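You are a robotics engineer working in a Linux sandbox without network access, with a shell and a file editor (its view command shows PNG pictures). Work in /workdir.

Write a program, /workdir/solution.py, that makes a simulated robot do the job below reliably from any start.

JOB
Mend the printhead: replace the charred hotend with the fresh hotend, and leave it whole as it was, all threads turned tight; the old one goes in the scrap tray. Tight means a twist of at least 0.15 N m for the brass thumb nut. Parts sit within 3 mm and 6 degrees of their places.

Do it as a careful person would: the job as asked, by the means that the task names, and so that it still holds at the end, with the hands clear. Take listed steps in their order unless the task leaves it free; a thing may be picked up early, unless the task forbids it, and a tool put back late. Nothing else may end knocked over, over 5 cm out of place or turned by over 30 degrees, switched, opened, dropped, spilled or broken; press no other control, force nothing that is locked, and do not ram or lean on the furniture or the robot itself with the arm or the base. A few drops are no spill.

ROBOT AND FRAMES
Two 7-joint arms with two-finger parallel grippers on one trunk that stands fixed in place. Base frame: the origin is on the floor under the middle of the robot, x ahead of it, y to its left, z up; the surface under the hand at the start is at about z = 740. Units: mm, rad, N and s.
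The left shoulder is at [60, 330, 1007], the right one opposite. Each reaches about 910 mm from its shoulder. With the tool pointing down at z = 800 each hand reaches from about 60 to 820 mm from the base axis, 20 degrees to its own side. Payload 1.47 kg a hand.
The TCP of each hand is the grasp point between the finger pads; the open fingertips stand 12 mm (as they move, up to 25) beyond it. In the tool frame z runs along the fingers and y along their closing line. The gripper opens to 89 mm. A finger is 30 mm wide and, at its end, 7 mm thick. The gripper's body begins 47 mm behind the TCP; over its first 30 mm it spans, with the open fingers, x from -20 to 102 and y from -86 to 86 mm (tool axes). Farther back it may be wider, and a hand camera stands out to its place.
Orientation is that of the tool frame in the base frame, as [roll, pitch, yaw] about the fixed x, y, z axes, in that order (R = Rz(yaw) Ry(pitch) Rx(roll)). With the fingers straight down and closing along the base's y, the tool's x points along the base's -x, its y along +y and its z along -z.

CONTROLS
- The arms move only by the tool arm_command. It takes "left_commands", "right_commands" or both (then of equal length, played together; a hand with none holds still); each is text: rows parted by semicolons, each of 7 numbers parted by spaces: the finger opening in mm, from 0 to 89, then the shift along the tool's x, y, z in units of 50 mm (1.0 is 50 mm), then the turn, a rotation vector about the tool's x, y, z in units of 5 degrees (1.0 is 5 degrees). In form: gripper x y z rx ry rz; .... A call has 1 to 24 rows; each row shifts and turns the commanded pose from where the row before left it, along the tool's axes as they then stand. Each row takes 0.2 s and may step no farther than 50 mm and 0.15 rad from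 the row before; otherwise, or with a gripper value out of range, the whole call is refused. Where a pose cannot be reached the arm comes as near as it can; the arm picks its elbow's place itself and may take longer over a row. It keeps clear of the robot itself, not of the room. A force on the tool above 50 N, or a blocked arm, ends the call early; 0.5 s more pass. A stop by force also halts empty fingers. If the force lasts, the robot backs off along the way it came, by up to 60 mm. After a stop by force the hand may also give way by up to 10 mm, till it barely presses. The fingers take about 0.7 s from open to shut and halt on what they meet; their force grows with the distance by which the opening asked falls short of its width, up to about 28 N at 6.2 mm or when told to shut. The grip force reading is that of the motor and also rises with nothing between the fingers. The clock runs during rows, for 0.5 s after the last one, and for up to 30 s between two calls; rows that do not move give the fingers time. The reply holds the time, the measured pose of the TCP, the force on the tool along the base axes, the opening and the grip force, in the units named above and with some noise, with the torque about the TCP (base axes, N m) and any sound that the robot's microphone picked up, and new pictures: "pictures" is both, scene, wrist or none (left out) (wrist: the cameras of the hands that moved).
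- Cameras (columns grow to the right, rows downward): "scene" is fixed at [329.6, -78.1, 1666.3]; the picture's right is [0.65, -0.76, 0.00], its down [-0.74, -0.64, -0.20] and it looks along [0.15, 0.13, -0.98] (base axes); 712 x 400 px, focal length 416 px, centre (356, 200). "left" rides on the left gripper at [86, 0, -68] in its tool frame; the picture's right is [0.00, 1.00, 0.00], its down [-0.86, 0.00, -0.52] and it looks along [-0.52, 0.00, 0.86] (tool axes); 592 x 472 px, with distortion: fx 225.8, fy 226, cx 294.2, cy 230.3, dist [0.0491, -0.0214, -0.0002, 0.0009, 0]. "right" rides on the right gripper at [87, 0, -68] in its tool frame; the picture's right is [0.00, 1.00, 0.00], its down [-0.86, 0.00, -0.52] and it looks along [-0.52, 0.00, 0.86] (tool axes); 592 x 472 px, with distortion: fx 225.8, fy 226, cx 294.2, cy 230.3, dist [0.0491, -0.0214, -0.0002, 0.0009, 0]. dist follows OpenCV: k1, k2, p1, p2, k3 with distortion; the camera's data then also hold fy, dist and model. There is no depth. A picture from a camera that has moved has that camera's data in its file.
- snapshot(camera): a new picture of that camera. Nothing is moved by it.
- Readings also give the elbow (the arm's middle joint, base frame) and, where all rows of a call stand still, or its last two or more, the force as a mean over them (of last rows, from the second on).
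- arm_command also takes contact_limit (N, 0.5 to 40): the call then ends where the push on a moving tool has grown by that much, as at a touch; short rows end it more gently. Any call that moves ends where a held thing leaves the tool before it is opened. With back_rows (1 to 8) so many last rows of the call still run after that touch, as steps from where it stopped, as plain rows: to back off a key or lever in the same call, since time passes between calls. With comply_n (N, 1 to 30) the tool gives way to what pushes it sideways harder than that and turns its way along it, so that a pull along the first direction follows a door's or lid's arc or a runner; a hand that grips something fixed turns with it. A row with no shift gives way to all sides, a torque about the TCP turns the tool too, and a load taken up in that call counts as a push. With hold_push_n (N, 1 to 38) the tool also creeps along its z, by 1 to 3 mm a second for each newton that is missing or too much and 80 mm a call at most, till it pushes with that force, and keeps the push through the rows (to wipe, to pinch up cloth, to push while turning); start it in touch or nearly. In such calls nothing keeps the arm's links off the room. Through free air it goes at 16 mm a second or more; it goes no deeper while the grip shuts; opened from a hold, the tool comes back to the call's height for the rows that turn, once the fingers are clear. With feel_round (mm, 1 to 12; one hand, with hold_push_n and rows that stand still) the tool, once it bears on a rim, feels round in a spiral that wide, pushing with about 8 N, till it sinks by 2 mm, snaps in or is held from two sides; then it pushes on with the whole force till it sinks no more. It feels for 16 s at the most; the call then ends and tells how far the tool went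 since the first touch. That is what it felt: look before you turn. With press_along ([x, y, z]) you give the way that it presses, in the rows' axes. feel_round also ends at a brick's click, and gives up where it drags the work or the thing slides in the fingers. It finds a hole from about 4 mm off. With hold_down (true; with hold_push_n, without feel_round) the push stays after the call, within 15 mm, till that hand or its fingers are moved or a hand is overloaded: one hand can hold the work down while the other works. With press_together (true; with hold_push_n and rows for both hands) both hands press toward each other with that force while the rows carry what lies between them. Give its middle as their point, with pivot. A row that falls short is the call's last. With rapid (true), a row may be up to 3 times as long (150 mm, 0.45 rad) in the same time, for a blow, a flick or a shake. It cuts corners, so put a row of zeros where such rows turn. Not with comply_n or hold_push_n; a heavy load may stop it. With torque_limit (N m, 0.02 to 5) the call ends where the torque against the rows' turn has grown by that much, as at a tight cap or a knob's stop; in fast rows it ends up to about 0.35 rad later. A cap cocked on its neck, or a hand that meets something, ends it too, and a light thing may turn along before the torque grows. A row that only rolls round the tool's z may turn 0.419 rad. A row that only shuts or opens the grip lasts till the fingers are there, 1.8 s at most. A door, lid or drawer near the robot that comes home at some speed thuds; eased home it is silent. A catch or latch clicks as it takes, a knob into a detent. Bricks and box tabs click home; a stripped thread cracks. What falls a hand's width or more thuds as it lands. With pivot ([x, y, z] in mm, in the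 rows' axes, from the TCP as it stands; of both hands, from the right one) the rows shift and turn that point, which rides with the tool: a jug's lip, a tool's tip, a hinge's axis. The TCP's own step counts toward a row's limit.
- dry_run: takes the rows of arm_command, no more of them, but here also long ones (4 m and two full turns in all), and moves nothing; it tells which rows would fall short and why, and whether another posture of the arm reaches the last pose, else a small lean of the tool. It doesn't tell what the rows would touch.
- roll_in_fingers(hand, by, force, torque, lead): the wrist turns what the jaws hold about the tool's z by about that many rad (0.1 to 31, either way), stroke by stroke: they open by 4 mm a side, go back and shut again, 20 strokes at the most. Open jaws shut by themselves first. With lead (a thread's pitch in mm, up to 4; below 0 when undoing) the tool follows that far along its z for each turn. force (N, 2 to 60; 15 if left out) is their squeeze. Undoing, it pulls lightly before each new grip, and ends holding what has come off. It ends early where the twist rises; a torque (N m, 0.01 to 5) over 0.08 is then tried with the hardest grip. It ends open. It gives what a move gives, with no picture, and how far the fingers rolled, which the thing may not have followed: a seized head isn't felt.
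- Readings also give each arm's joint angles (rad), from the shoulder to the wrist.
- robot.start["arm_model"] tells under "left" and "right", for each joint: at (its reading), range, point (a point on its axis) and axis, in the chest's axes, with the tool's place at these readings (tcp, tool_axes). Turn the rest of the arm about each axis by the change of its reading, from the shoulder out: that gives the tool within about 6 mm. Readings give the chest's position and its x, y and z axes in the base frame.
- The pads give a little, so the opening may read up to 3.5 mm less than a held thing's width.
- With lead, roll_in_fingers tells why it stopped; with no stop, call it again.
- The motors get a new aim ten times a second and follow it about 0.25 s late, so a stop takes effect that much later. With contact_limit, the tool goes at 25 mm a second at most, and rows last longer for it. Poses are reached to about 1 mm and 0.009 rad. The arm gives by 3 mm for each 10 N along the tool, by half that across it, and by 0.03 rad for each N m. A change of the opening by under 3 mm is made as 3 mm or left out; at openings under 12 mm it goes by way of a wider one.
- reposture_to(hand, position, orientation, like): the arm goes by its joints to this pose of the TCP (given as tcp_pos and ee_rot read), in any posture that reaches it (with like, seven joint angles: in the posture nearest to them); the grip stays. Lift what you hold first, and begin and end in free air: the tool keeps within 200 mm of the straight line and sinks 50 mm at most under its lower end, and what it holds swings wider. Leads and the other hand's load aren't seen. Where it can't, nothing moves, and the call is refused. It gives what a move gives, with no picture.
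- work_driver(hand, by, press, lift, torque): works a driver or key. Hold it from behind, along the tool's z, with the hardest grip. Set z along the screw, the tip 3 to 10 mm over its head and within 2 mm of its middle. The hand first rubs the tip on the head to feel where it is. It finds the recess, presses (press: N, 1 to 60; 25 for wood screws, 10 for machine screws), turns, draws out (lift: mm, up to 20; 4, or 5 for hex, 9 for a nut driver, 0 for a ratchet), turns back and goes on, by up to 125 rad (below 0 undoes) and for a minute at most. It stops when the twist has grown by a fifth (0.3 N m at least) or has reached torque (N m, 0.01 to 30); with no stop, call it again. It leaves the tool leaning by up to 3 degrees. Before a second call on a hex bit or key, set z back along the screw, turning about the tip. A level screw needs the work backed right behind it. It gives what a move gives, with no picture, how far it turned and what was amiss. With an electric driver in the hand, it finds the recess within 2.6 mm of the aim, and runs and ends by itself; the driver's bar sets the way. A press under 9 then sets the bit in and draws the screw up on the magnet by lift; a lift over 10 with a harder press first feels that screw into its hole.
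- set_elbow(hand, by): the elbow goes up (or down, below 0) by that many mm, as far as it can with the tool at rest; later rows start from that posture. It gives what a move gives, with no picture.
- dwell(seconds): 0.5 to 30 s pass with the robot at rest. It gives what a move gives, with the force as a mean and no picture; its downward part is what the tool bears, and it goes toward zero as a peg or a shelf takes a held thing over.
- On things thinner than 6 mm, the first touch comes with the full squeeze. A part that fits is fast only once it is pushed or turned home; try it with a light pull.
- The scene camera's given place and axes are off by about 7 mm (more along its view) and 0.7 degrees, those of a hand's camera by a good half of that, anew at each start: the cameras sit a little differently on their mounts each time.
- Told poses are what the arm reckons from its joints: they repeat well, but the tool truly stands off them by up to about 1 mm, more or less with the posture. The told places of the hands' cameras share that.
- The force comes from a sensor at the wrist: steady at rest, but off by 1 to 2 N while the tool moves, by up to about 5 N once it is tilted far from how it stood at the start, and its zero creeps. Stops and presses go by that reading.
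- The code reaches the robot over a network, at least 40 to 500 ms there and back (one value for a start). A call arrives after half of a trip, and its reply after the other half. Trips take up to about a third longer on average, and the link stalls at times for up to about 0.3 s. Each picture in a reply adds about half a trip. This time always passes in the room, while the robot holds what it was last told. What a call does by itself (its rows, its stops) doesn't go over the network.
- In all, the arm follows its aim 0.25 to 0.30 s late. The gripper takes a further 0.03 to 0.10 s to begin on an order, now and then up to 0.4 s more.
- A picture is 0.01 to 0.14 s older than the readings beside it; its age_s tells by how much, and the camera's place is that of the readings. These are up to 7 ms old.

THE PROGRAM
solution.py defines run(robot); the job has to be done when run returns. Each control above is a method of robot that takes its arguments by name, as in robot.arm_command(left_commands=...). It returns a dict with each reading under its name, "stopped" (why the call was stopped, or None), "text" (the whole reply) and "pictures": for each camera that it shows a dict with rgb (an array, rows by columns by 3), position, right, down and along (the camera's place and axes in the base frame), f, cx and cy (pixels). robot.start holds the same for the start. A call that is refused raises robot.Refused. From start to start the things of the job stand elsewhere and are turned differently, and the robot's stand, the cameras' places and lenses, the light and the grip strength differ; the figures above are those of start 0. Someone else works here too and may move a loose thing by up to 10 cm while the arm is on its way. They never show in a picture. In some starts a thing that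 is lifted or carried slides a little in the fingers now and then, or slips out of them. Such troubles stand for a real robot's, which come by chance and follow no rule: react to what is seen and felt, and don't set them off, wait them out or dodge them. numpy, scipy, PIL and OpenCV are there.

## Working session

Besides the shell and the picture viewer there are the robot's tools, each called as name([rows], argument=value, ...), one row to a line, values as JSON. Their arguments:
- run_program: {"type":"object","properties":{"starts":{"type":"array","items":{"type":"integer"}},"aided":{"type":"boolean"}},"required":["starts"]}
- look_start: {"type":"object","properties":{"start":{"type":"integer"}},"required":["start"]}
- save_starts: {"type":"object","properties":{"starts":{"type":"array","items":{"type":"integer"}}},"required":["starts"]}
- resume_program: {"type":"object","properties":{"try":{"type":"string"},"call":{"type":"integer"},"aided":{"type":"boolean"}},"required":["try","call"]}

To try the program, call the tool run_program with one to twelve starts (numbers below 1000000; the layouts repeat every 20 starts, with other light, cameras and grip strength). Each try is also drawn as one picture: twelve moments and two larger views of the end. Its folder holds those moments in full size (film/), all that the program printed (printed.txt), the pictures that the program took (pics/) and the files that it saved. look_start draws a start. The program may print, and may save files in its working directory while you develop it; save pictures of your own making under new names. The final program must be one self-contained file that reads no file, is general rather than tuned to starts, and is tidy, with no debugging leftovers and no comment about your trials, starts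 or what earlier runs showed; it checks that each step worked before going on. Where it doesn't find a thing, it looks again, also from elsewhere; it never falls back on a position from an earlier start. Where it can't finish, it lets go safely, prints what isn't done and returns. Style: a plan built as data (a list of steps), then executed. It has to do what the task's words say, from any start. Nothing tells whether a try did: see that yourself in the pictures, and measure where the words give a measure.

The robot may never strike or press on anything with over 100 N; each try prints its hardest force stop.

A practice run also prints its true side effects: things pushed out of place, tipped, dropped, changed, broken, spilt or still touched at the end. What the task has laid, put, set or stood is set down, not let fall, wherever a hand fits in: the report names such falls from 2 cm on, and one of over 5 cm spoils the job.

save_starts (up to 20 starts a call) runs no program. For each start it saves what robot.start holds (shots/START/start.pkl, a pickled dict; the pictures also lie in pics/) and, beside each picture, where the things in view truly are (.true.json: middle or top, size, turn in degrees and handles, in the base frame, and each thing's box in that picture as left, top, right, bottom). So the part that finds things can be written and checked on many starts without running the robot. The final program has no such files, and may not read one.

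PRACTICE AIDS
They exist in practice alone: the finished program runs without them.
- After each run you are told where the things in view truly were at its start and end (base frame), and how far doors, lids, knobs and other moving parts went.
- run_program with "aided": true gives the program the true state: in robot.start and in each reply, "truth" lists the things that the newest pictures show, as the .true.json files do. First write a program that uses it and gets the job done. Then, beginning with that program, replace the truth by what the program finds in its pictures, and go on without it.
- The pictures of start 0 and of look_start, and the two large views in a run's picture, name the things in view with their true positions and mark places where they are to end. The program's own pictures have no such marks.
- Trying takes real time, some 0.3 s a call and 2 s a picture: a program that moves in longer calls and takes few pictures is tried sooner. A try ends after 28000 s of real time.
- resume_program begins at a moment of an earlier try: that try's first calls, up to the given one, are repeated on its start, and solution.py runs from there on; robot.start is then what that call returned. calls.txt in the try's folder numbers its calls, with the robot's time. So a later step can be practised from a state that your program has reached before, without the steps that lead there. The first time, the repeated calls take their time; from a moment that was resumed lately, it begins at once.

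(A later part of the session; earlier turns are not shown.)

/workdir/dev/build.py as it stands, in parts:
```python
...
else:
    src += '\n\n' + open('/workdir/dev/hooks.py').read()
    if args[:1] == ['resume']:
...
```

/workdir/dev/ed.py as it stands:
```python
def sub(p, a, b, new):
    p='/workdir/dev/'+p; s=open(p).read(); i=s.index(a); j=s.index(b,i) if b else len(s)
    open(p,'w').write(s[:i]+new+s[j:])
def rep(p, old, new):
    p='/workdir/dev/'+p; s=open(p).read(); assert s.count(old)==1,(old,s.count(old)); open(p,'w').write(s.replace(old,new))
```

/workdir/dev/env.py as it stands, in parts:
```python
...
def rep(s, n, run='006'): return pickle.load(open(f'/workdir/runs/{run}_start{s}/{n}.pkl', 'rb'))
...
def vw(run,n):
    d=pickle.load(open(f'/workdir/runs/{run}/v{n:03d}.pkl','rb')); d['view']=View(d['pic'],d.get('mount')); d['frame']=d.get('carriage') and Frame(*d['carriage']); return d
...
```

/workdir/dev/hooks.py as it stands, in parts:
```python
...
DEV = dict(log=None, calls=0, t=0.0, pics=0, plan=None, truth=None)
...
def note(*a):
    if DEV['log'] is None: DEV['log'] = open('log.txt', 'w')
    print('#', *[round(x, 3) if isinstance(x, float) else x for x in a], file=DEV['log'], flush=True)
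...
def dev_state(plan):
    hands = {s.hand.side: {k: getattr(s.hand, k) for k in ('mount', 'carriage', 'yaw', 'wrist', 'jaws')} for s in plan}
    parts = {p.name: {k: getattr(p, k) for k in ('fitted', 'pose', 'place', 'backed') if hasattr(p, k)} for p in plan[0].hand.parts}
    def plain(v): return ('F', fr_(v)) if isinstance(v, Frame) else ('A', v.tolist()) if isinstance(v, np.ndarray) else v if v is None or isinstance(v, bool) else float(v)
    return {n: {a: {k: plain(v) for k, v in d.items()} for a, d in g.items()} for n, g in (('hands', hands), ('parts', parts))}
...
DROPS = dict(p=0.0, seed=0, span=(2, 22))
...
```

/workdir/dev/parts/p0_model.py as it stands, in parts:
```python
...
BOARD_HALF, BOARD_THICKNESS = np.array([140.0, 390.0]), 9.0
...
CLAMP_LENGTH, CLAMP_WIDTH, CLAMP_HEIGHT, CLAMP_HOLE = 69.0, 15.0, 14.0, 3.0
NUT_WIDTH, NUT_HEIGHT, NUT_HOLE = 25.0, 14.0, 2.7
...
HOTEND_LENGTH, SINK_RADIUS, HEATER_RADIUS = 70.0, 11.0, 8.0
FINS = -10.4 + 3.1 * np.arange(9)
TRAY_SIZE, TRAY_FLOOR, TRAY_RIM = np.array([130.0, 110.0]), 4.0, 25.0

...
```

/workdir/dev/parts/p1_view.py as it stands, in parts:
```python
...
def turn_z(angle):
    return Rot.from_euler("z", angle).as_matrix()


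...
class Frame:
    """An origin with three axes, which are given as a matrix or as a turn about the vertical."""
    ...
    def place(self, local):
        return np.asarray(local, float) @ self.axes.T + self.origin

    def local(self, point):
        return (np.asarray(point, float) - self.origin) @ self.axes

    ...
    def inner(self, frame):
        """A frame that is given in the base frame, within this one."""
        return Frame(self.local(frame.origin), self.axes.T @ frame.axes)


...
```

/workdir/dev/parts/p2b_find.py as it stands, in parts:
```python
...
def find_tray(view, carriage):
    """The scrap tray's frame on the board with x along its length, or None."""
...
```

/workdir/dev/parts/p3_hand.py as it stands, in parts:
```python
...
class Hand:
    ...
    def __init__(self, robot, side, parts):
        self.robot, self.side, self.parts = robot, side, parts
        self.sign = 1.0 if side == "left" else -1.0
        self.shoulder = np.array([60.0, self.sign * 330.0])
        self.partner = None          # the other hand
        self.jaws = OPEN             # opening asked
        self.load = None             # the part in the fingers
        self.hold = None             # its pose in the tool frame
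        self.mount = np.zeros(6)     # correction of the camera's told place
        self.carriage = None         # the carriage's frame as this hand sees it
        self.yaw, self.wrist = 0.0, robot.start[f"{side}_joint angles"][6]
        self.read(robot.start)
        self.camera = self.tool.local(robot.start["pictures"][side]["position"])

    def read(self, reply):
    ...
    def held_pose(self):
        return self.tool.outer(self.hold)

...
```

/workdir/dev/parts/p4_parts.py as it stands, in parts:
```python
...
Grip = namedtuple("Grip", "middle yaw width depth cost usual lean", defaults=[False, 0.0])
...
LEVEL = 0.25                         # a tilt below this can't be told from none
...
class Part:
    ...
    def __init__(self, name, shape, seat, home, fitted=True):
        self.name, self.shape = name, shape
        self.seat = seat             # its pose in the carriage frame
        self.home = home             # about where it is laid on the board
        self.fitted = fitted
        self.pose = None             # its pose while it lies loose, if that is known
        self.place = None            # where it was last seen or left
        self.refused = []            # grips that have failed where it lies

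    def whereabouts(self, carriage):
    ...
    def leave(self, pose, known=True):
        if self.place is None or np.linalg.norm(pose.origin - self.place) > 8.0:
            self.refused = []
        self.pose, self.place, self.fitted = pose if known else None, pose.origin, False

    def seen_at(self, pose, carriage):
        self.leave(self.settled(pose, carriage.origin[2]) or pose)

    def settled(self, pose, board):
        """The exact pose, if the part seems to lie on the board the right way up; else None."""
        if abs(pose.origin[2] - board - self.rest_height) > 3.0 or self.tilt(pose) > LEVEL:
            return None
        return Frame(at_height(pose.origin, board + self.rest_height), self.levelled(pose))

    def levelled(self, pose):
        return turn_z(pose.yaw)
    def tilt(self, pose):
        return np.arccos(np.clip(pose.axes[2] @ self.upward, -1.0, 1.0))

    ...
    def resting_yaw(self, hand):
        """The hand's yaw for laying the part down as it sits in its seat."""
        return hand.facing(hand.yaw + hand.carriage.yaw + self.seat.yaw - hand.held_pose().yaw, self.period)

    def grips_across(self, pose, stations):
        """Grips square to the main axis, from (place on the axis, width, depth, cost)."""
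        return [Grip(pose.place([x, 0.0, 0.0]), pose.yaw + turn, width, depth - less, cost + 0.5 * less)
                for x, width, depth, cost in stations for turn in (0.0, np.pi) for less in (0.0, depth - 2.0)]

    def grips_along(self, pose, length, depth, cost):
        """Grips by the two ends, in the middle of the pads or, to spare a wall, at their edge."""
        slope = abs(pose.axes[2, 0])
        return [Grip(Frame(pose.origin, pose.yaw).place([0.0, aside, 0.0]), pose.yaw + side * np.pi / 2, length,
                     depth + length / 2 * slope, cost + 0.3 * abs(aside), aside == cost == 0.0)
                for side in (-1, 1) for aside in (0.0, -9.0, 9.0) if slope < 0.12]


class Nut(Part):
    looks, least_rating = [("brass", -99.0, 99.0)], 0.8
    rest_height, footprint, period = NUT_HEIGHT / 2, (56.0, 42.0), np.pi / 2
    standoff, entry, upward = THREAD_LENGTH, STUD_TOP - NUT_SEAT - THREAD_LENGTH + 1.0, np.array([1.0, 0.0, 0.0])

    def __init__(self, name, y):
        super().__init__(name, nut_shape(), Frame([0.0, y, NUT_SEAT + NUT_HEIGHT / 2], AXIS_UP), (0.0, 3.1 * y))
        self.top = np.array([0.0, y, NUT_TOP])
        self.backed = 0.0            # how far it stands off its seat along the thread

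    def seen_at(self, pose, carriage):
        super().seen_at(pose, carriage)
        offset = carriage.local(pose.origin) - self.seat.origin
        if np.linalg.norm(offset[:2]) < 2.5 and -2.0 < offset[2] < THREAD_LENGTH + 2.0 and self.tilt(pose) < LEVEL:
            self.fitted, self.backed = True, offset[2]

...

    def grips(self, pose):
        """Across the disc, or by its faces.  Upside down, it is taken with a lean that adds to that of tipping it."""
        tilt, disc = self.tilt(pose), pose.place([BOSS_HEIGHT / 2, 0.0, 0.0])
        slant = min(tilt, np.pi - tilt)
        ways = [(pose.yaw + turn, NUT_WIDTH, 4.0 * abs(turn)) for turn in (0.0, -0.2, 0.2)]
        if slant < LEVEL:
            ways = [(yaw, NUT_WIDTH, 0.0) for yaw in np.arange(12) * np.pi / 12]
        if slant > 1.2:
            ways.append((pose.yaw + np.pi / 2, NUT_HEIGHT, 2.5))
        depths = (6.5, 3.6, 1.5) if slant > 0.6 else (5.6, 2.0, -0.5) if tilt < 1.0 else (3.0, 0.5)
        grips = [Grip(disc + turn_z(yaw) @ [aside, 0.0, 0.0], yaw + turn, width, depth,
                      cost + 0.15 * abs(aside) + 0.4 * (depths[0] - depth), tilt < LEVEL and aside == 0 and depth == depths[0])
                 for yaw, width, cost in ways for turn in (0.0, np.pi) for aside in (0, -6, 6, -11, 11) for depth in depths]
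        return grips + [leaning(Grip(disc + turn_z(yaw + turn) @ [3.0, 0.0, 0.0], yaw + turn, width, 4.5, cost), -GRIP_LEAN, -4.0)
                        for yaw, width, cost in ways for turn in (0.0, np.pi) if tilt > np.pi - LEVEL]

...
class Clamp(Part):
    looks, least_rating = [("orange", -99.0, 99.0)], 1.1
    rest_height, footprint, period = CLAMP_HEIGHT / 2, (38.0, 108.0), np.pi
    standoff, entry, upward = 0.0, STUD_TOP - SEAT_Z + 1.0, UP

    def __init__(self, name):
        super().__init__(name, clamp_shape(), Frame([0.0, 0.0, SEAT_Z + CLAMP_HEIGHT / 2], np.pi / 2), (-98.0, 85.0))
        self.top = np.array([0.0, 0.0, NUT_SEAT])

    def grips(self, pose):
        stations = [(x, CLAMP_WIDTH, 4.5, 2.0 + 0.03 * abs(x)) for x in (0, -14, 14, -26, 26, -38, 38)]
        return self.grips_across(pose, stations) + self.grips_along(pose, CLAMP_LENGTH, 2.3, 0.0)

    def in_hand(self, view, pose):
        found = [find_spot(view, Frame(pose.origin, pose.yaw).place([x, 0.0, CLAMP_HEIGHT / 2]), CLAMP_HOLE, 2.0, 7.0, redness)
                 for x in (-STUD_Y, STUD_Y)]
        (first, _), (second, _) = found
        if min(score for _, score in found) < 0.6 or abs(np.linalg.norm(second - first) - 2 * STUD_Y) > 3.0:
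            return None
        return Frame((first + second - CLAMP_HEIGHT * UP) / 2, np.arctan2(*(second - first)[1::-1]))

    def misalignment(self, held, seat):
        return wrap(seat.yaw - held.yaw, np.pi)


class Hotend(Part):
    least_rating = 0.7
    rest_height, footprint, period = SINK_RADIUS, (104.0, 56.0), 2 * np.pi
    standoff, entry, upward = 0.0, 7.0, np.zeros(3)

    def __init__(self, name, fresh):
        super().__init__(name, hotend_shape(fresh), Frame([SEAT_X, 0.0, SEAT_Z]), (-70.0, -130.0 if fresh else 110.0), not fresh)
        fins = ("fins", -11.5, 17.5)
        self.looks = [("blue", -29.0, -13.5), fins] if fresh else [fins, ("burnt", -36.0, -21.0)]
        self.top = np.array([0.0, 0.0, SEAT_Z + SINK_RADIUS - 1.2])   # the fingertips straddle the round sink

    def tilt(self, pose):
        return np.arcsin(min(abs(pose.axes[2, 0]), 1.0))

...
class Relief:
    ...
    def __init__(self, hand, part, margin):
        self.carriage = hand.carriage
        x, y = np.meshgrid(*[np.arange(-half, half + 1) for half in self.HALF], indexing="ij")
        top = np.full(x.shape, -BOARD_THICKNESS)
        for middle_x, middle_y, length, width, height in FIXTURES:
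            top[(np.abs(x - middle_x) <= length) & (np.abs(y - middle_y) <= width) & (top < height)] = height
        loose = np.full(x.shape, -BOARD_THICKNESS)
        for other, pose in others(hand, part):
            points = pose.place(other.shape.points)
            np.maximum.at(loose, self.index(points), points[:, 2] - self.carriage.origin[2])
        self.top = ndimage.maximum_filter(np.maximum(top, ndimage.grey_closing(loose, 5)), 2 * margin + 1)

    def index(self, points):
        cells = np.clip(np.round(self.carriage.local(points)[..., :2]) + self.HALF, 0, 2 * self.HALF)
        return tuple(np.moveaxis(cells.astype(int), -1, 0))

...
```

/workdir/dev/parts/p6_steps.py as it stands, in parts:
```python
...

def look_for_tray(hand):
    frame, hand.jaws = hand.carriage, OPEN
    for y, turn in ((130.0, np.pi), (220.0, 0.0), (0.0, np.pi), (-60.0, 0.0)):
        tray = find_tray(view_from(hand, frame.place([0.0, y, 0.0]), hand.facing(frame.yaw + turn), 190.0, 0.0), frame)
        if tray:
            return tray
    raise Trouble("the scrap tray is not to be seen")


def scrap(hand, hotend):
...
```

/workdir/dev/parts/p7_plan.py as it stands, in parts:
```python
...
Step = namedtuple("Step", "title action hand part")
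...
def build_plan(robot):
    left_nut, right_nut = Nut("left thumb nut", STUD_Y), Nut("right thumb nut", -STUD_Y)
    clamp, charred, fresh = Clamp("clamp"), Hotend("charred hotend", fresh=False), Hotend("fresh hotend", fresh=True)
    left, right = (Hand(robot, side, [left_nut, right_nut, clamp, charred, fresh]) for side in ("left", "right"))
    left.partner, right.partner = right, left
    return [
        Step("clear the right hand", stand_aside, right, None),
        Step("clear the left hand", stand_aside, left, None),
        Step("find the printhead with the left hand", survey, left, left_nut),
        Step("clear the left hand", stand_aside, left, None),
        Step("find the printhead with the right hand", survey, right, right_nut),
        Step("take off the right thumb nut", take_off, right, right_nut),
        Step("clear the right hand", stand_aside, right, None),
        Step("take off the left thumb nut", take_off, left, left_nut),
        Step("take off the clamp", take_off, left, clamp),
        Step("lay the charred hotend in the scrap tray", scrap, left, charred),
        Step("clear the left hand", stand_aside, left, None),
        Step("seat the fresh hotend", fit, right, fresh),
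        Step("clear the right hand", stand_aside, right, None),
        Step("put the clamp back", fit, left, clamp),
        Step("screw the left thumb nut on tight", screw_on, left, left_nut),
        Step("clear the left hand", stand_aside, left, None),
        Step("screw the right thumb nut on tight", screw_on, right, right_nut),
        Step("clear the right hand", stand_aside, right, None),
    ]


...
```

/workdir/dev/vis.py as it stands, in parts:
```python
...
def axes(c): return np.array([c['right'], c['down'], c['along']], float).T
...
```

```bash
cd /workdir/dev; cp -r parts parts_021; python3 - <<'E'
from ed import rep
P='parts/p4_parts.py'
rep(P,"""        self.place = None            # where it was last seen or left
""","""        self.place = None            # where it was last seen or left
        self.heading = 0.0           # and which way it pointed there
""")
rep(P,"""        self.pose, self.place, self.fitted = pose if known else None, pose.origin, False
""","""        self.pose, self.place, self.heading, self.fitted = pose if known else None, pose.origin, pose.yaw, False
""")
rep(P,"self.seat.yaw - hand.held_pose().yaw, self.period)","self.seat.yaw - hand.held_pose().yaw)")
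rep(P,"rest_height, footprint, period = NUT_HEIGHT / 2, (56.0, 42.0), np.pi / 2","rest_height, footprint = NUT_HEIGHT / 2, (56.0, 42.0)")
rep(P,"rest_height, footprint, period = CLAMP_HEIGHT / 2, (38.0, 108.0), np.pi","rest_height, footprint = CLAMP_HEIGHT / 2, (38.0, 108.0)")
rep(P,"rest_height, footprint, period = SINK_RADIUS, (104.0, 56.0), 2 * np.pi","rest_height, footprint = SINK_RADIUS, (104.0, 56.0)")
rep(P,"""    def grips_along(self, pose, length, depth, cost):
        \"\"\"Grips by the two ends, in the middle of the pads or, to spare a wall, at their edge.\"\"\"
        slope = abs(pose.axes[2, 0])
        return [Grip(Frame(pose.origin, pose.yaw).place([0.0, aside, 0.0]), pose.yaw + side * np.pi / 2, length,
                     depth + length / 2 * slope, cost + 0.3 * abs(aside), aside == cost == 0.0)
                for side in (-1, 1) for aside in (0.0, -9.0, 9.0) if slope < 0.12]
""","""    def grips_along(self, pose, length, depth, cost):
        \"\"\"Grips by the two ends, in the middle of the pads or, to spare a wall, at their edge.\"\"\"
        slope, level = abs(pose.axes[2, 0]), Frame(pose.origin, pose.yaw)
        return [Grip(level.place([0.0, aside, 0.0]), pose.yaw + turn, length, depth + length / 2 * slope,
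                     cost + 0.3 * abs(aside))
                for turn in (-np.pi / 2, np.pi / 2) for aside in (0.0, -9.0, 9.0) if slope < 0.12]
""")
rep(P,"""    def grips(self, pose):
        stations = [(x, CLAMP_WIDTH, 4.5, 2.0 + 0.03 * abs(x)) for x in (0, -14, 14, -26, 26, -38, 38)]
        return self.grips_across(pose, stations) + self.grips_along(pose, CLAMP_LENGTH, 2.3, 0.0)
""","""    def seen_at(self, pose, carriage):
        \"\"\"Its ends look alike: they are told apart by the way it last pointed, so that it goes back as it was.\"\"\"
        turn = 0.0 if np.cos(pose.yaw - self.heading) > 0.0 else np.pi
        super().seen_at(Frame(pose.origin, pose.axes @ turn_z(turn)), carriage)

    def grips(self, pose):
        stations = [(x, CLAMP_WIDTH, 4.5, 2.0 + 0.03 * abs(x)) for x in (0, -14, 14, -26, 26, -38, 38)]
        usual = [Grip(pose.origin, pose.yaw + np.pi / 2, CLAMP_LENGTH, 2.3, 0.0, True)] * (self.tilt(pose) < LEVEL)
        return self.grips_across(pose, stations) + self.grips_along(pose, CLAMP_LENGTH, 2.3, 1.3) + usual
""")
rep(P,"""        loose = np.full(x.shape, -BOARD_THICKNESS)
""","""        if hand.tray:
            outside = (np.abs(hand.tray.local(np.stack([x, y, 0 * x], -1))[..., :2]) - TRAY_SIZE / 2).max(-1)
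            top = np.select([outside < -TRAY_WALL - 1.0, outside < 1.0], [TRAY_FLOOR, TRAY_RIM], top)
        loose = np.full(x.shape, -BOARD_THICKNESS)
""")
rep('parts/p0_model.py',"TRAY_SIZE, TRAY_FLOOR, TRAY_RIM = np.array([130.0, 110.0]), 4.0, 25.0","TRAY_SIZE, TRAY_WALL, TRAY_FLOOR, TRAY_RIM = np.array([130.0, 110.0]), 3.0, 4.0, 25.0")
rep('parts/p3_hand.py',"""        self.carriage = None         # the carriage's frame as this hand sees it
""","""        self.carriage = None         # the carriage's frame as this hand sees it
        self.tray = None             # the scrap tray's frame within that of the carriage
""")
rep('parts/p6_steps.py',"def look_for_tray(hand):","def look_for_tray(hand, _=None):")
rep('parts/p6_steps.py',"""        if tray:
            return tray
""","""        if tray:
            hand.tray = hand.partner.tray = frame.inner(tray)
            note("tray", hand.tray.origin, float(np.degrees(hand.tray.yaw)))  #DEV
            return tray
""")
rep('parts/p7_plan.py',"""        Step("find the printhead with the left hand", survey, left, left_nut),
""","""        Step("find the printhead with the left hand", survey, left, left_nut),
        Step("find the scrap tray", look_for_tray, left, None),
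""")
rep('hooks.py',"('mount', 'carriage', 'yaw', 'wrist', 'jaws')","('mount', 'carriage', 'tray', 'yaw', 'wrist', 'jaws')")
rep('hooks.py',"('fitted', 'pose', 'place', 'backed')","('fitted', 'pose', 'place', 'heading', 'backed')")
E
grep -n "usual = " parts/p4_parts.py
cat > /tmp/t1.py <<'E'
exec(open('/workdir/dev/env.py').read())
import re
for d in sorted(glob.glob('/workdir/runs/021_start*')):
    run=d.split('/')[-1]
    txt=open(d+'/log.txt').read(); seg=txt[txt.index('STEP 9'):]
    n=int(re.search(r'# (\d+) look',seg).group(1)); v=vw(run,n); t=find_tray(v['view'],v['frame'])
    print(run, t and v['frame'].inner(t).origin, t and round(np.degrees(v['frame'].inner(t).yaw),1))
E
python3 /tmp/t1.py
```

```text
138:        usual = [Grip(pose.origin, pose.yaw + np.pi / 2, CLAMP_LENGTH, 2.3, 0.0, True)] * (self.tilt(pose) < LEVEL)
021_start40 [  0.38 189.     0.  ] -179.8
021_start41 [  0.5 189.    0. ] -179.8
021_start44 [  0.53 190.01   0.  ] -179.6
021_start45 [  0.62 190.01   0.  ] -179.6
021_start47 [  1.53 188.     0.  ] -179.9
021_start50 [  0.88 189.     0.  ] 179.7
021_start51 [  0.82 190.01   0.  ] 0.4
021_start53 [  2.03 189.     0.  ] 180.0
021_start54 [  0.37 190.     0.  ] 179.9
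021_start56 [  0.09 190.01   0.  ] 0.6
021_start58 [  2.93 187.98   0.  ] 179.4
021_start59 [  0.65 190.     0.  ] 179.8
```

```bash
cd /workdir/dev; python3 - <<'E'
from ed import rep
P='parts/p4_parts.py'
rep(P,"""        stations = [(x, CLAMP_WIDTH, 4.5, 2.0 + 0.03 * abs(x)) for x in (0, -14, 14, -26, 26, -38, 38)]
        usual = [Grip(pose.origin, pose.yaw + np.pi / 2, CLAMP_LENGTH, 2.3, 0.0, True)] * (self.tilt(pose) < LEVEL)
        return self.grips_across(pose, stations) + self.grips_along(pose, CLAMP_LENGTH, 2.3, 1.3) + usual
""","""        stations = [(x, CLAMP_WIDTH, 4.5, 3.3 + 0.03 * abs(x)) for x in (0, -14, 14, -26, 26, -38, 38)]
        grips = self.grips_across(pose, stations) + self.grips_along(pose, CLAMP_LENGTH, 2.3, 1.3)
        if self.tilt(pose) < LEVEL:
            grips.append(Grip(pose.origin, pose.yaw + np.pi / 2, CLAMP_LENGTH, 2.3, 0.0, True))
        return grips
""")
E
cat > /tmp/x1.py <<'E'
DROPS.update(p=0.4, seed=1)
E
python3 build.py extra=/tmp/x1.py
```

```text
1662 lines
```

run_program(starts=[2,3,4,6,7,8,9,10,12,15,16,17], aided=true)

```text
start 2: the program ran to its end; ended at 964 s after 559 calls; force stops 0; side effects: none; picture: runs/022_start2/film.png
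truly, at the start (base frame, mm): fresh hotend middle [488.0, -199.0, 760.0], turned -152.0 degrees; hotend clamp middle [540.0, -30.0, 783.0], turned -90.0 degrees; brass thumb nut middle [540.0, -3.0, 797.0], turned -90.0 degrees; brass thumb nut middle [540.0, -57.0, 797.0], turned -90.0 degrees; charred hotend middle [516.0, -30.0, 776.0], turned -90.0 degrees; scrap top [540.0, 160.0, 753.0], turned -90.0 degrees; scrap tray middle [540.0, 160.0, 761.0], turned -90.0 degrees; printhead carriage middle [540.0, -30.0, 776.0], turned -90.0 degrees; printhead service board middle [540.0, -30.0, 752.0], turned -90.0 degrees
truly, at the end (base frame, mm): fresh hotend middle [516.0, -30.0, 776.0], turned -90.0 degrees; hotend clamp middle [539.0, -31.0, 783.0], turned -90.0 degrees; brass thumb nut middle [540.0, -3.0, 797.0], turned -59.0 degrees; brass thumb nut middle [540.0, -57.0, 797.0], turned -5.0 degrees; charred hotend middle [541.0, 159.0, 764.0], turned -90.0 degrees; scrap top [540.0, 160.0, 753.0], turned -90.0 degrees; scrap tray middle [540.0, 160.0, 761.0], turned -90.0 degrees; printhead carriage middle [540.0, -30.0, 776.0], turned -90.0 degrees
screw the left thumb nut on tight: dev drop of the left thumb nut
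screw the right thumb nut on tight: the fingers did not get the right thumb nut
screw the right thumb nut on tight: dev drop of the right thumb nut
The printhead is mended.

start 3: the program ran to its end; ended at 1170 s after 683 calls; force stops 0; side effects: none; picture: runs/022_start3/film.png
truly, at the start (base frame, mm): fresh hotend middle [441.0, -250.0, 760.0], turned 134.0 degrees; hotend clamp middle [490.0, -80.0, 783.0], turned -90.0 degrees; brass thumb nut middle [490.0, -53.0, 797.0], turned -90.0 degrees; brass thumb nut middle [490.0, -107.0, 797.0], turned -90.0 degrees; charred hotend middle [466.0, -80.0, 776.0], turned -90.0 degrees; scrap top [490.0, 110.0, 753.0], turned -90.0 degrees; scrap tray middle [490.0, 110.0, 761.0], turned -90.0 degrees; printhead carriage middle [490.0, -80.0, 776.0], turned -90.0 degrees; printhead service board middle [490.0, -80.0, 752.0], turned -90.0 degrees
truly, at the end (base frame, mm): fresh hotend middle [466.0, -80.0, 776.0], turned -90.0 degrees; hotend clamp middle [490.0, -80.0, 783.0], turned -90.0 degrees; brass thumb nut middle [490.0, -53.0, 797.0], turned 68.0 degrees; brass thumb nut middle [490.0, -107.0, 797.0], turned 77.0 degrees; charred hotend middle [493.0, 110.0, 764.0], turned -90.0 degrees; scrap top [490.0, 110.0, 753.0], turned -90.0 degrees; scrap tray middle [490.0, 110.0, 761.0], turned -90.0 degrees; printhead carriage middle [490.0, -80.0, 776.0], turned -90.0 degrees; printhead service board middle [490.0, -80.0, 752.0], turned -90.0 degrees
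take off the left thumb nut: dev drop of the left thumb nut
seat the fresh hotend: the fingers do not get round the fresh hotend
seat the fresh hotend: the fresh hotend slipped out of the fingers
seat the fresh hotend: dev drop of the fresh hotend
seat the fresh hotend: the fresh hotend slipped out of the fingers
put the clamp back: dev drop of the clamp
screw the left thumb nut on tight: dev drop of the left thumb nut
The printhead is mended.

start 4: the program ran to its end; ended at 1116 s after 628 calls; force stops 0; side effects: none; picture: runs/022_start4/film.png
truly, at the start (base frame, mm): fresh hotend middle [551.0, -218.0, 760.0], turned 135.0 degrees; hotend clamp middle [540.0, 20.0, 783.0], turned -90.0 degrees; brass thumb nut middle [540.0, 47.0, 797.0], turned -90.0 degrees; brass thumb nut middle [540.0, -7.0, 797.0], turned -90.0 degrees; charred hotend middle [516.0, 20.0, 776.0], turned -90.0 degrees; scrap top [540.0, 210.0, 753.0], turned -90.0 degrees; scrap tray middle [540.0, 210.0, 761.0], turned -90.0 degrees; printhead carriage middle [540.0, 20.0, 776.0], turned -90.0 degrees; printhead service board middle [540.0, 20.0, 752.0], turned -90.0 degrees
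truly, at the end (base frame, mm): fresh hotend middle [551.0, -218.0, 760.0], turned 135.0 degrees; hotend clamp middle [388.0, 97.0, 747.0], turned -83.0 degrees; brass thumb nut middle [500.0, 105.0, 756.0], turned 10.0 degrees; brass thumb nut middle [542.0, -63.0, 756.0], turned -54.0 degrees; charred hotend middle [518.0, 148.0, 760.0], turned 90.0 degrees; scrap top [467.0, 150.0, 767.0], turned 91.0 degrees; scrap tray middle [465.0, 150.0, 775.0], turned 91.0 degrees
take off the right thumb nut: dev drop of the right thumb nut
lay the charred hotend in the scrap tray: dev drop of the charred hotend
lay the charred hotend in the scrap tray: the fingers do not get round the charred hotend
lay the charred hotend in the scrap tray: the fingers do not get round the charred hotend
lay the charred hotend in the scrap tray: the fingers do not get round the charred hotend
lay the charred hotend in the scrap tray: the fingers do not get round the charred hotend
lay the charred hotend in the scrap tray: the charred hotend slipped out of the fingers
lay the charred hotend in the scrap tray: the charred hotend is not to be seen
lay the charred hotend in the scrap tray: the charred hotend is not to be seen
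Not done: lay the charred hotend in the scrap tray; seat the fresh hotend; put the clamp back; screw the left thumb nut on tight; screw the right thumb nut on tight

start 6: the program ran to its end; ended at 1252 s after 731 calls; force stops 0; side effects: none; picture: runs/022_start6/film.png
truly, at the start (base frame, mm): fresh hotend middle [567.0, -163.0, 760.0], turned -171.0 degrees; hotend clamp middle [640.0, 20.0, 783.0], turned -90.0 degrees; brass thumb nut middle [640.0, 47.0, 797.0], turned -90.0 degrees; brass thumb nut middle [640.0, -7.0, 797.0], turned -90.0 degrees; charred hotend middle [616.0, 20.0, 776.0], turned -90.0 degrees; scrap top [640.0, 210.0, 753.0], turned -90.0 degrees; scrap tray middle [640.0, 210.0, 761.0], turned -90.0 degrees; printhead carriage middle [640.0, 20.0, 776.0], turned -90.0 degrees; printhead service board middle [640.0, 20.0, 752.0], turned -90.0 degrees
truly, at the end (base frame, mm): fresh hotend middle [616.0, 20.0, 776.0], turned -89.0 degrees; hotend clamp middle [640.0, 20.0, 783.0], turned -91.0 degrees; brass thumb nut middle [640.0, 47.0, 797.0], turned 18.0 degrees; brass thumb nut middle [640.0, -7.0, 797.0], turned 116.0 degrees; charred hotend middle [640.0, 210.0, 764.0], turned -90.0 degrees; scrap top [640.0, 210.0, 753.0], turned -90.0 degrees; scrap tray middle [640.0, 210.0, 761.0], turned -90.0 degrees
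take off the right thumb nut: dev drop of the right thumb nut
take off the left thumb nut: dev drop of the left thumb nut
take off the clamp: dev drop of the clamp
seat the fresh hotend: the fresh hotend slipped out of the fingers
seat the fresh hotend: the fingers did not get the fresh hotend
seat the fresh hotend: dev drop of the fresh hotend
screw the left thumb nut on tight: dev drop of the left thumb nut
screw the left thumb nut on tight: the left thumb nut slipped out of the fingers
The printhead is mended.

start 7: the program ran to its end; ended at 1104 s after 586 calls; force stops 0; side effects: none; picture: runs/022_start7/film.png
truly, at the start (base frame, mm): fresh hotend middle [660.0, -223.0, 760.0], turned 126.0 degrees; hotend clamp middle [640.0, -30.0, 783.0], turned -90.0 degrees; brass thumb nut middle [640.0, -3.0, 797.0], turned -90.0 degrees; brass thumb nut middle [640.0, -57.0, 797.0], turned -90.0 degrees; charred hotend middle [616.0, -30.0, 776.0], turned -90.0 degrees; scrap top [640.0, 160.0, 753.0], turned -90.0 degrees; scrap tray middle [640.0, 160.0, 761.0], turned -90.0 degrees; printhead carriage middle [640.0, -30.0, 776.0], turned -90.0 degrees; printhead service board middle [640.0, -30.0, 752.0], turned -90.0 degrees
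truly, at the end (base frame, mm): fresh hotend middle [616.0, -31.0, 776.0], turned -90.0 degrees; hotend clamp middle [640.0, -31.0, 783.0], turned -90.0 degrees; brass thumb nut middle [640.0, -3.0, 797.0], turned 157.0 degrees; brass thumb nut middle [640.0, -57.0, 797.0], turned 87.0 degrees; charred hotend middle [643.0, 154.0, 764.0], turned -90.0 degrees; scrap top [644.0, 153.0, 753.0], turned 91.0 degrees; scrap tray middle [644.0, 153.0, 761.0], turned 91.0 degrees
take off the right thumb nut: dev drop of the right thumb nut
take off the left thumb nut: dev drop of the left thumb nut
lay the charred hotend in the scrap tray: dev drop of the charred hotend
lay the charred hotend in the scrap tray: the charred hotend does not stay in the tray
put the clamp back: dev drop of the clamp
The printhead is mended.

start 8: the program ran to its end; ended at 971 s after 570 calls; force stops 0; side effects: none; picture: runs/022_start8/film.png
truly, at the start (base frame, mm): fresh hotend middle [637.0, -228.0, 760.0], turned 180.0 degrees; hotend clamp middle [590.0, -30.0, 783.0], turned -90.0 degrees; brass thumb nut middle [590.0, -3.0, 797.0], turned -90.0 degrees; brass thumb nut middle [590.0, -57.0, 797.0], turned -90.0 degrees; charred hotend middle [566.0, -30.0, 776.0], turned -90.0 degrees; scrap top [590.0, 160.0, 753.0], turned -90.0 degrees; scrap tray middle [590.0, 160.0, 761.0], turned -90.0 degrees; printhead carriage middle [590.0, -30.0, 776.0], turned -90.0 degrees; printhead service board middle [590.0, -30.0, 752.0], turned -90.0 degrees
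truly, at the end (base frame, mm): fresh hotend middle [566.0, -30.0, 776.0], turned -90.0 degrees; hotend clamp middle [590.0, -30.0, 783.0], turned -90.0 degrees; brass thumb nut middle [590.0, -3.0, 797.0], turned -111.0 degrees; brass thumb nut middle [590.0, -57.0, 797.0], turned 116.0 degrees; charred hotend middle [593.0, 160.0, 764.0], turned -90.0 degrees; scrap top [590.0, 160.0, 753.0], turned -90.0 degrees; scrap tray middle [590.0, 160.0, 761.0], turned -90.0 degrees
seat the fresh hotend: dev drop of the fresh hotend
screw the left thumb nut on tight: dev drop of the left thumb nut
The printhead is mended.

start 9: the program ran to its end; ended at 491 s after 259 calls; force stops 0; side effects: ph nut1 on the floor; picture: runs/022_start9/film.png
truly, at the start (base frame, mm): fresh hotend middle [451.0, -47.0, 760.0], turned -156.0 degrees; hotend clamp middle [490.0, 70.0, 783.0], turned -90.0 degrees; brass thumb nut middle [490.0, 97.0, 797.0], turned -90.0 degrees; brass thumb nut middle [490.0, 43.0, 797.0], turned -90.0 degrees; charred hotend middle [466.0, 70.0, 776.0], turned -90.0 degrees; scrap top [490.0, 260.0, 753.0], turned -90.0 degrees; scrap tray middle [490.0, 260.0, 761.0], turned -90.0 degrees; printhead carriage middle [490.0, 70.0, 776.0], turned -90.0 degrees; printhead service board middle [490.0, 70.0, 752.0], turned -90.0 degrees; printhead leaflet middle [755.0, 70.0, 873.0], turned -90.0 degrees
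truly, at the end (base frame, mm): fresh hotend middle [451.0, -47.0, 760.0], turned -156.0 degrees; hotend clamp middle [490.0, 70.0, 783.0], turned -90.0 degrees; brass thumb nut middle [490.0, 97.0, 797.0], turned -90.0 degrees; brass thumb nut middle [540.0, -2177.0, 7.0], turned 48.0 degrees; charred hotend middle [466.0, 70.0, 776.0], turned -90.0 degrees; scrap top [490.0, 260.0, 753.0], turned -90.0 degrees; scrap tray middle [490.0, 260.0, 761.0], turned -90.0 degrees; printhead carriage middle [490.0, 70.0, 776.0], turned -90.0 degrees; printhead service board middle [490.0, 70.0, 752.0], turned -90.0 degrees
take off the right thumb nut: dev drop of the right thumb nut
take off the right thumb nut: a pose is out of the right arm's reach
take off the right thumb nut: a pose is out of the right arm's reach
take off the right thumb nut: a pose is out of the right arm's reach
take off the right thumb nut: a pose is out of the right arm's reach
take off the right thumb nut: a pose is out of the right arm's reach
take off the right thumb nut: a pose is out of the right arm's reach
take off the right thumb nut: a pose is out of the right arm's reach
Not done: take off the right thumb nut; take off the left thumb nut; take off the clamp; lay the charred hotend in the scrap tray; seat the fresh hotend; put the clamp back; screw the left thumb nut on tight; screw the right thumb nut on tight

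start 10: the program ran to its end; ended at 1662 s after 924 calls; force stops 0; side effects: none; picture: runs/022_start10/film.png
truly, at the start (base frame, mm): fresh hotend middle [485.0, -173.0, 760.0], turned -99.0 degrees; hotend clamp middle [440.0, 70.0, 783.0], turned -90.0 degrees; brass thumb nut middle [440.0, 97.0, 797.0], turned -90.0 degrees; brass thumb nut middle [440.0, 43.0, 797.0], turned -90.0 degrees; charred hotend middle [416.0, 70.0, 776.0], turned -90.0 degrees; scrap top [440.0, 260.0, 753.0], turned -90.0 degrees; scrap tray middle [440.0, 260.0, 761.0], turned -90.0 degrees; printhead carriage middle [440.0, 70.0, 776.0], turned -90.0 degrees; printhead service board middle [440.0, 70.0, 752.0], turned -90.0 degrees; printhead leaflet middle [705.0, 70.0, 873.0], turned -90.0 degrees
truly, at the end (base frame, mm): fresh hotend middle [415.0, 70.0, 776.0], turned -89.0 degrees; hotend clamp middle [440.0, 70.0, 783.0], turned -90.0 degrees; brass thumb nut middle [440.0, 97.0, 797.0], turned 159.0 degrees; brass thumb nut middle [440.0, 43.0, 797.0], turned 89.0 degrees; charred hotend middle [441.0, 262.0, 764.0], turned 91.0 degrees; scrap top [440.0, 260.0, 753.0], turned -90.0 degrees; scrap tray middle [440.0, 260.0, 761.0], turned -90.0 degrees; printhead carriage middle [440.0, 70.0, 776.0], turned -90.0 degrees; printhead service board middle [440.0, 70.0, 752.0], turned -90.0 degrees
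lay the charred hotend in the scrap tray: dev drop of the charred hotend
lay the charred hotend in the scrap tray: the fingers do not get round the charred hotend
lay the charred hotend in the scrap tray: the fingers do not get round the charred hotend
seat the fresh hotend: dev drop of the fresh hotend
put the clamp back: dev drop of the clamp
put the clamp back: the clamp is not to be seen
put the clamp back: the clamp is not to be seen
screw the left thumb nut on tight: dev drop of the left thumb nut
The printhead is mended.

start 12: the program ran to its end; ended at 1131 s after 529 calls; force stops 0; side effects: none; picture: runs/022_start12/film.png
truly, at the start (base frame, mm): fresh hotend middle [515.0, -195.0, 760.0], turned -55.0 degrees; hotend clamp middle [590.0, 20.0, 783.0], turned -90.0 degrees; brass thumb nut middle [590.0, 47.0, 797.0], turned -90.0 degrees; brass thumb nut middle [590.0, -7.0, 797.0], turned -90.0 degrees; charred hotend middle [566.0, 20.0, 776.0], turned -90.0 degrees; scrap top [590.0, 210.0, 753.0], turned -90.0 degrees; scrap tray middle [590.0, 210.0, 761.0], turned -90.0 degrees; printhead carriage middle [590.0, 20.0, 776.0], turned -90.0 degrees; printhead service board middle [590.0, 20.0, 752.0], turned -90.0 degrees
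truly, at the end (base frame, mm): fresh hotend middle [566.0, 20.0, 776.0], turned -90.0 degrees; hotend clamp middle [590.0, 20.0, 783.0], turned -90.0 degrees; brass thumb nut middle [590.0, 47.0, 797.0], turned 161.0 degrees; brass thumb nut middle [590.0, -7.0, 797.0], turned 113.0 degrees; charred hotend middle [593.0, 209.0, 764.0], turned -90.0 degrees; scrap top [590.0, 210.0, 753.0], turned -90.0 degrees; scrap tray middle [590.0, 210.0, 761.0], turned -90.0 degrees
take off the right thumb nut: dev drop of the right thumb nut
take off the left thumb nut: dev drop of the left thumb nut
seat the fresh hotend: dev drop of the fresh hotend
put the clamp back: dev drop of the clamp
The printhead is mended.

start 15: the program ran to its end; ended at 1208 s after 649 calls; force stops 0; side effects: none; picture: runs/022_start15/film.png
truly, at the start (base frame, mm): fresh hotend middle [558.0, -160.0, 760.0], turned 22.0 degrees; hotend clamp middle [590.0, 70.0, 783.0], turned -90.0 degrees; brass thumb nut middle [590.0, 97.0, 797.0], turned -90.0 degrees; brass thumb nut middle [590.0, 43.0, 797.0], turned -90.0 degrees; charred hotend middle [566.0, 70.0, 776.0], turned -90.0 degrees; scrap top [590.0, 260.0, 753.0], turned -90.0 degrees; scrap tray middle [590.0, 260.0, 761.0], turned -90.0 degrees; printhead carriage middle [590.0, 70.0, 776.0], turned -90.0 degrees; printhead service board middle [590.0, 70.0, 752.0], turned -90.0 degrees
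truly, at the end (base frame, mm): fresh hotend middle [566.0, 70.0, 776.0], turned -91.0 degrees; hotend clamp middle [590.0, 70.0, 783.0], turned -90.0 degrees; brass thumb nut middle [590.0, 97.0, 797.0], turned 162.0 degrees; brass thumb nut middle [590.0, 43.0, 797.0], turned 111.0 degrees; charred hotend middle [591.0, 255.0, 764.0], turned -90.0 degrees; scrap top [590.0, 260.0, 753.0], turned -90.0 degrees; scrap tray middle [590.0, 260.0, 761.0], turned -90.0 degrees; printhead carriage middle [590.0, 70.0, 776.0], turned -90.0 degrees; printhead service board middle [590.0, 70.0, 752.0], turned -90.0 degrees
take off the right thumb nut: dev drop of the right thumb nut
take off the left thumb nut: dev drop of the left thumb nut
take off the clamp: dev drop of the clamp
lay the charred hotend in the scrap tray: dev drop of the charred hotend
lay the charred hotend in the scrap tray: the fingers do not get round the charred hotend
lay the charred hotend in the scrap tray: the fingers do not get round the charred hotend
seat the fresh hotend: the fresh hotend slipped out of the fingers
put the clamp back: dev drop of the clamp
The printhead is mended.

start 16: the program ran to its end; ended at 1079 s after 634 calls; force stops 0; side effects: none; picture: runs/022_start16/film.png
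truly, at the start (base frame, mm): fresh hotend middle [589.0, -303.0, 760.0], turned -78.0 degrees; hotend clamp middle [590.0, -80.0, 783.0], turned -90.0 degrees; brass thumb nut middle [590.0, -53.0, 797.0], turned -90.0 degrees; brass thumb nut middle [590.0, -107.0, 797.0], turned -90.0 degrees; charred hotend middle [566.0, -80.0, 776.0], turned -90.0 degrees; scrap top [590.0, 110.0, 753.0], turned -90.0 degrees; scrap tray middle [590.0, 110.0, 761.0], turned -90.0 degrees; printhead carriage middle [590.0, -80.0, 776.0], turned -90.0 degrees; printhead service board middle [590.0, -80.0, 752.0], turned -90.0 degrees
truly, at the end (base frame, mm): fresh hotend middle [566.0, -80.0, 776.0], turned -91.0 degrees; hotend clamp middle [590.0, -81.0, 783.0], turned -90.0 degrees; brass thumb nut middle [590.0, -53.0, 797.0], turned -78.0 degrees; brass thumb nut middle [590.0, -107.0, 797.0], turned 99.0 degrees; charred hotend middle [593.0, 111.0, 764.0], turned -91.0 degrees; scrap top [590.0, 110.0, 753.0], turned -90.0 degrees; scrap tray middle [590.0, 110.0, 761.0], turned -90.0 degrees; printhead carriage middle [590.0, -80.0, 776.0], turned -90.0 degrees; printhead service board middle [590.0, -80.0, 752.0], turned -90.0 degrees
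take off the clamp: dev drop of the clamp
seat the fresh hotend: dev drop of the fresh hotend
put the clamp back: dev drop of the clamp
screw the left thumb nut on tight: dev drop of the left thumb nut
screw the right thumb nut on tight: dev drop of the right thumb nut
screw the right thumb nut on tight: the fingers did not get the right thumb nut
The printhead is mended.

start 17: the program ran to its end; ended at 1022 s after 547 calls; force stops 0; side effects: none; picture: runs/022_start17/film.png
truly, at the start (base frame, mm): fresh hotend middle [438.0, -207.0, 760.0], turned -166.0 degrees; hotend clamp middle [540.0, -80.0, 783.0], turned -90.0 degrees; brass thumb nut middle [540.0, -53.0, 797.0], turned -90.0 degrees; brass thumb nut middle [540.0, -107.0, 797.0], turned -90.0 degrees; charred hotend middle [516.0, -80.0, 776.0], turned -90.0 degrees; scrap top [540.0, 110.0, 753.0], turned -90.0 degrees; scrap tray middle [540.0, 110.0, 761.0], turned -90.0 degrees; printhead carriage middle [540.0, -80.0, 776.0], turned -90.0 degrees; printhead service board middle [540.0, -80.0, 752.0], turned -90.0 degrees; printhead leaflet middle [805.0, -80.0, 873.0], turned -90.0 degrees
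truly, at the end (base frame, mm): fresh hotend middle [517.0, -79.0, 776.0], turned -90.0 degrees; hotend clamp middle [541.0, -80.0, 783.0], turned -90.0 degrees; brass thumb nut middle [540.0, -53.0, 797.0], turned 70.0 degrees; brass thumb nut middle [540.0, -107.0, 797.0], turned 24.0 degrees; charred hotend middle [542.0, 110.0, 764.0], turned -90.0 degrees; scrap top [540.0, 110.0, 753.0], turned -90.0 degrees; scrap tray middle [540.0, 110.0, 761.0], turned -90.0 degrees; printhead carriage middle [540.0, -80.0, 776.0], turned -90.0 degrees; printhead service board middle [540.0, -80.0, 752.0], turned -90.0 degrees
take off the right thumb nut: dev drop of the right thumb nut
seat the fresh hotend: the fresh hotend slipped out of the fingers
screw the right thumb nut on tight: dev drop of the right thumb nut
The printhead is mended.
```

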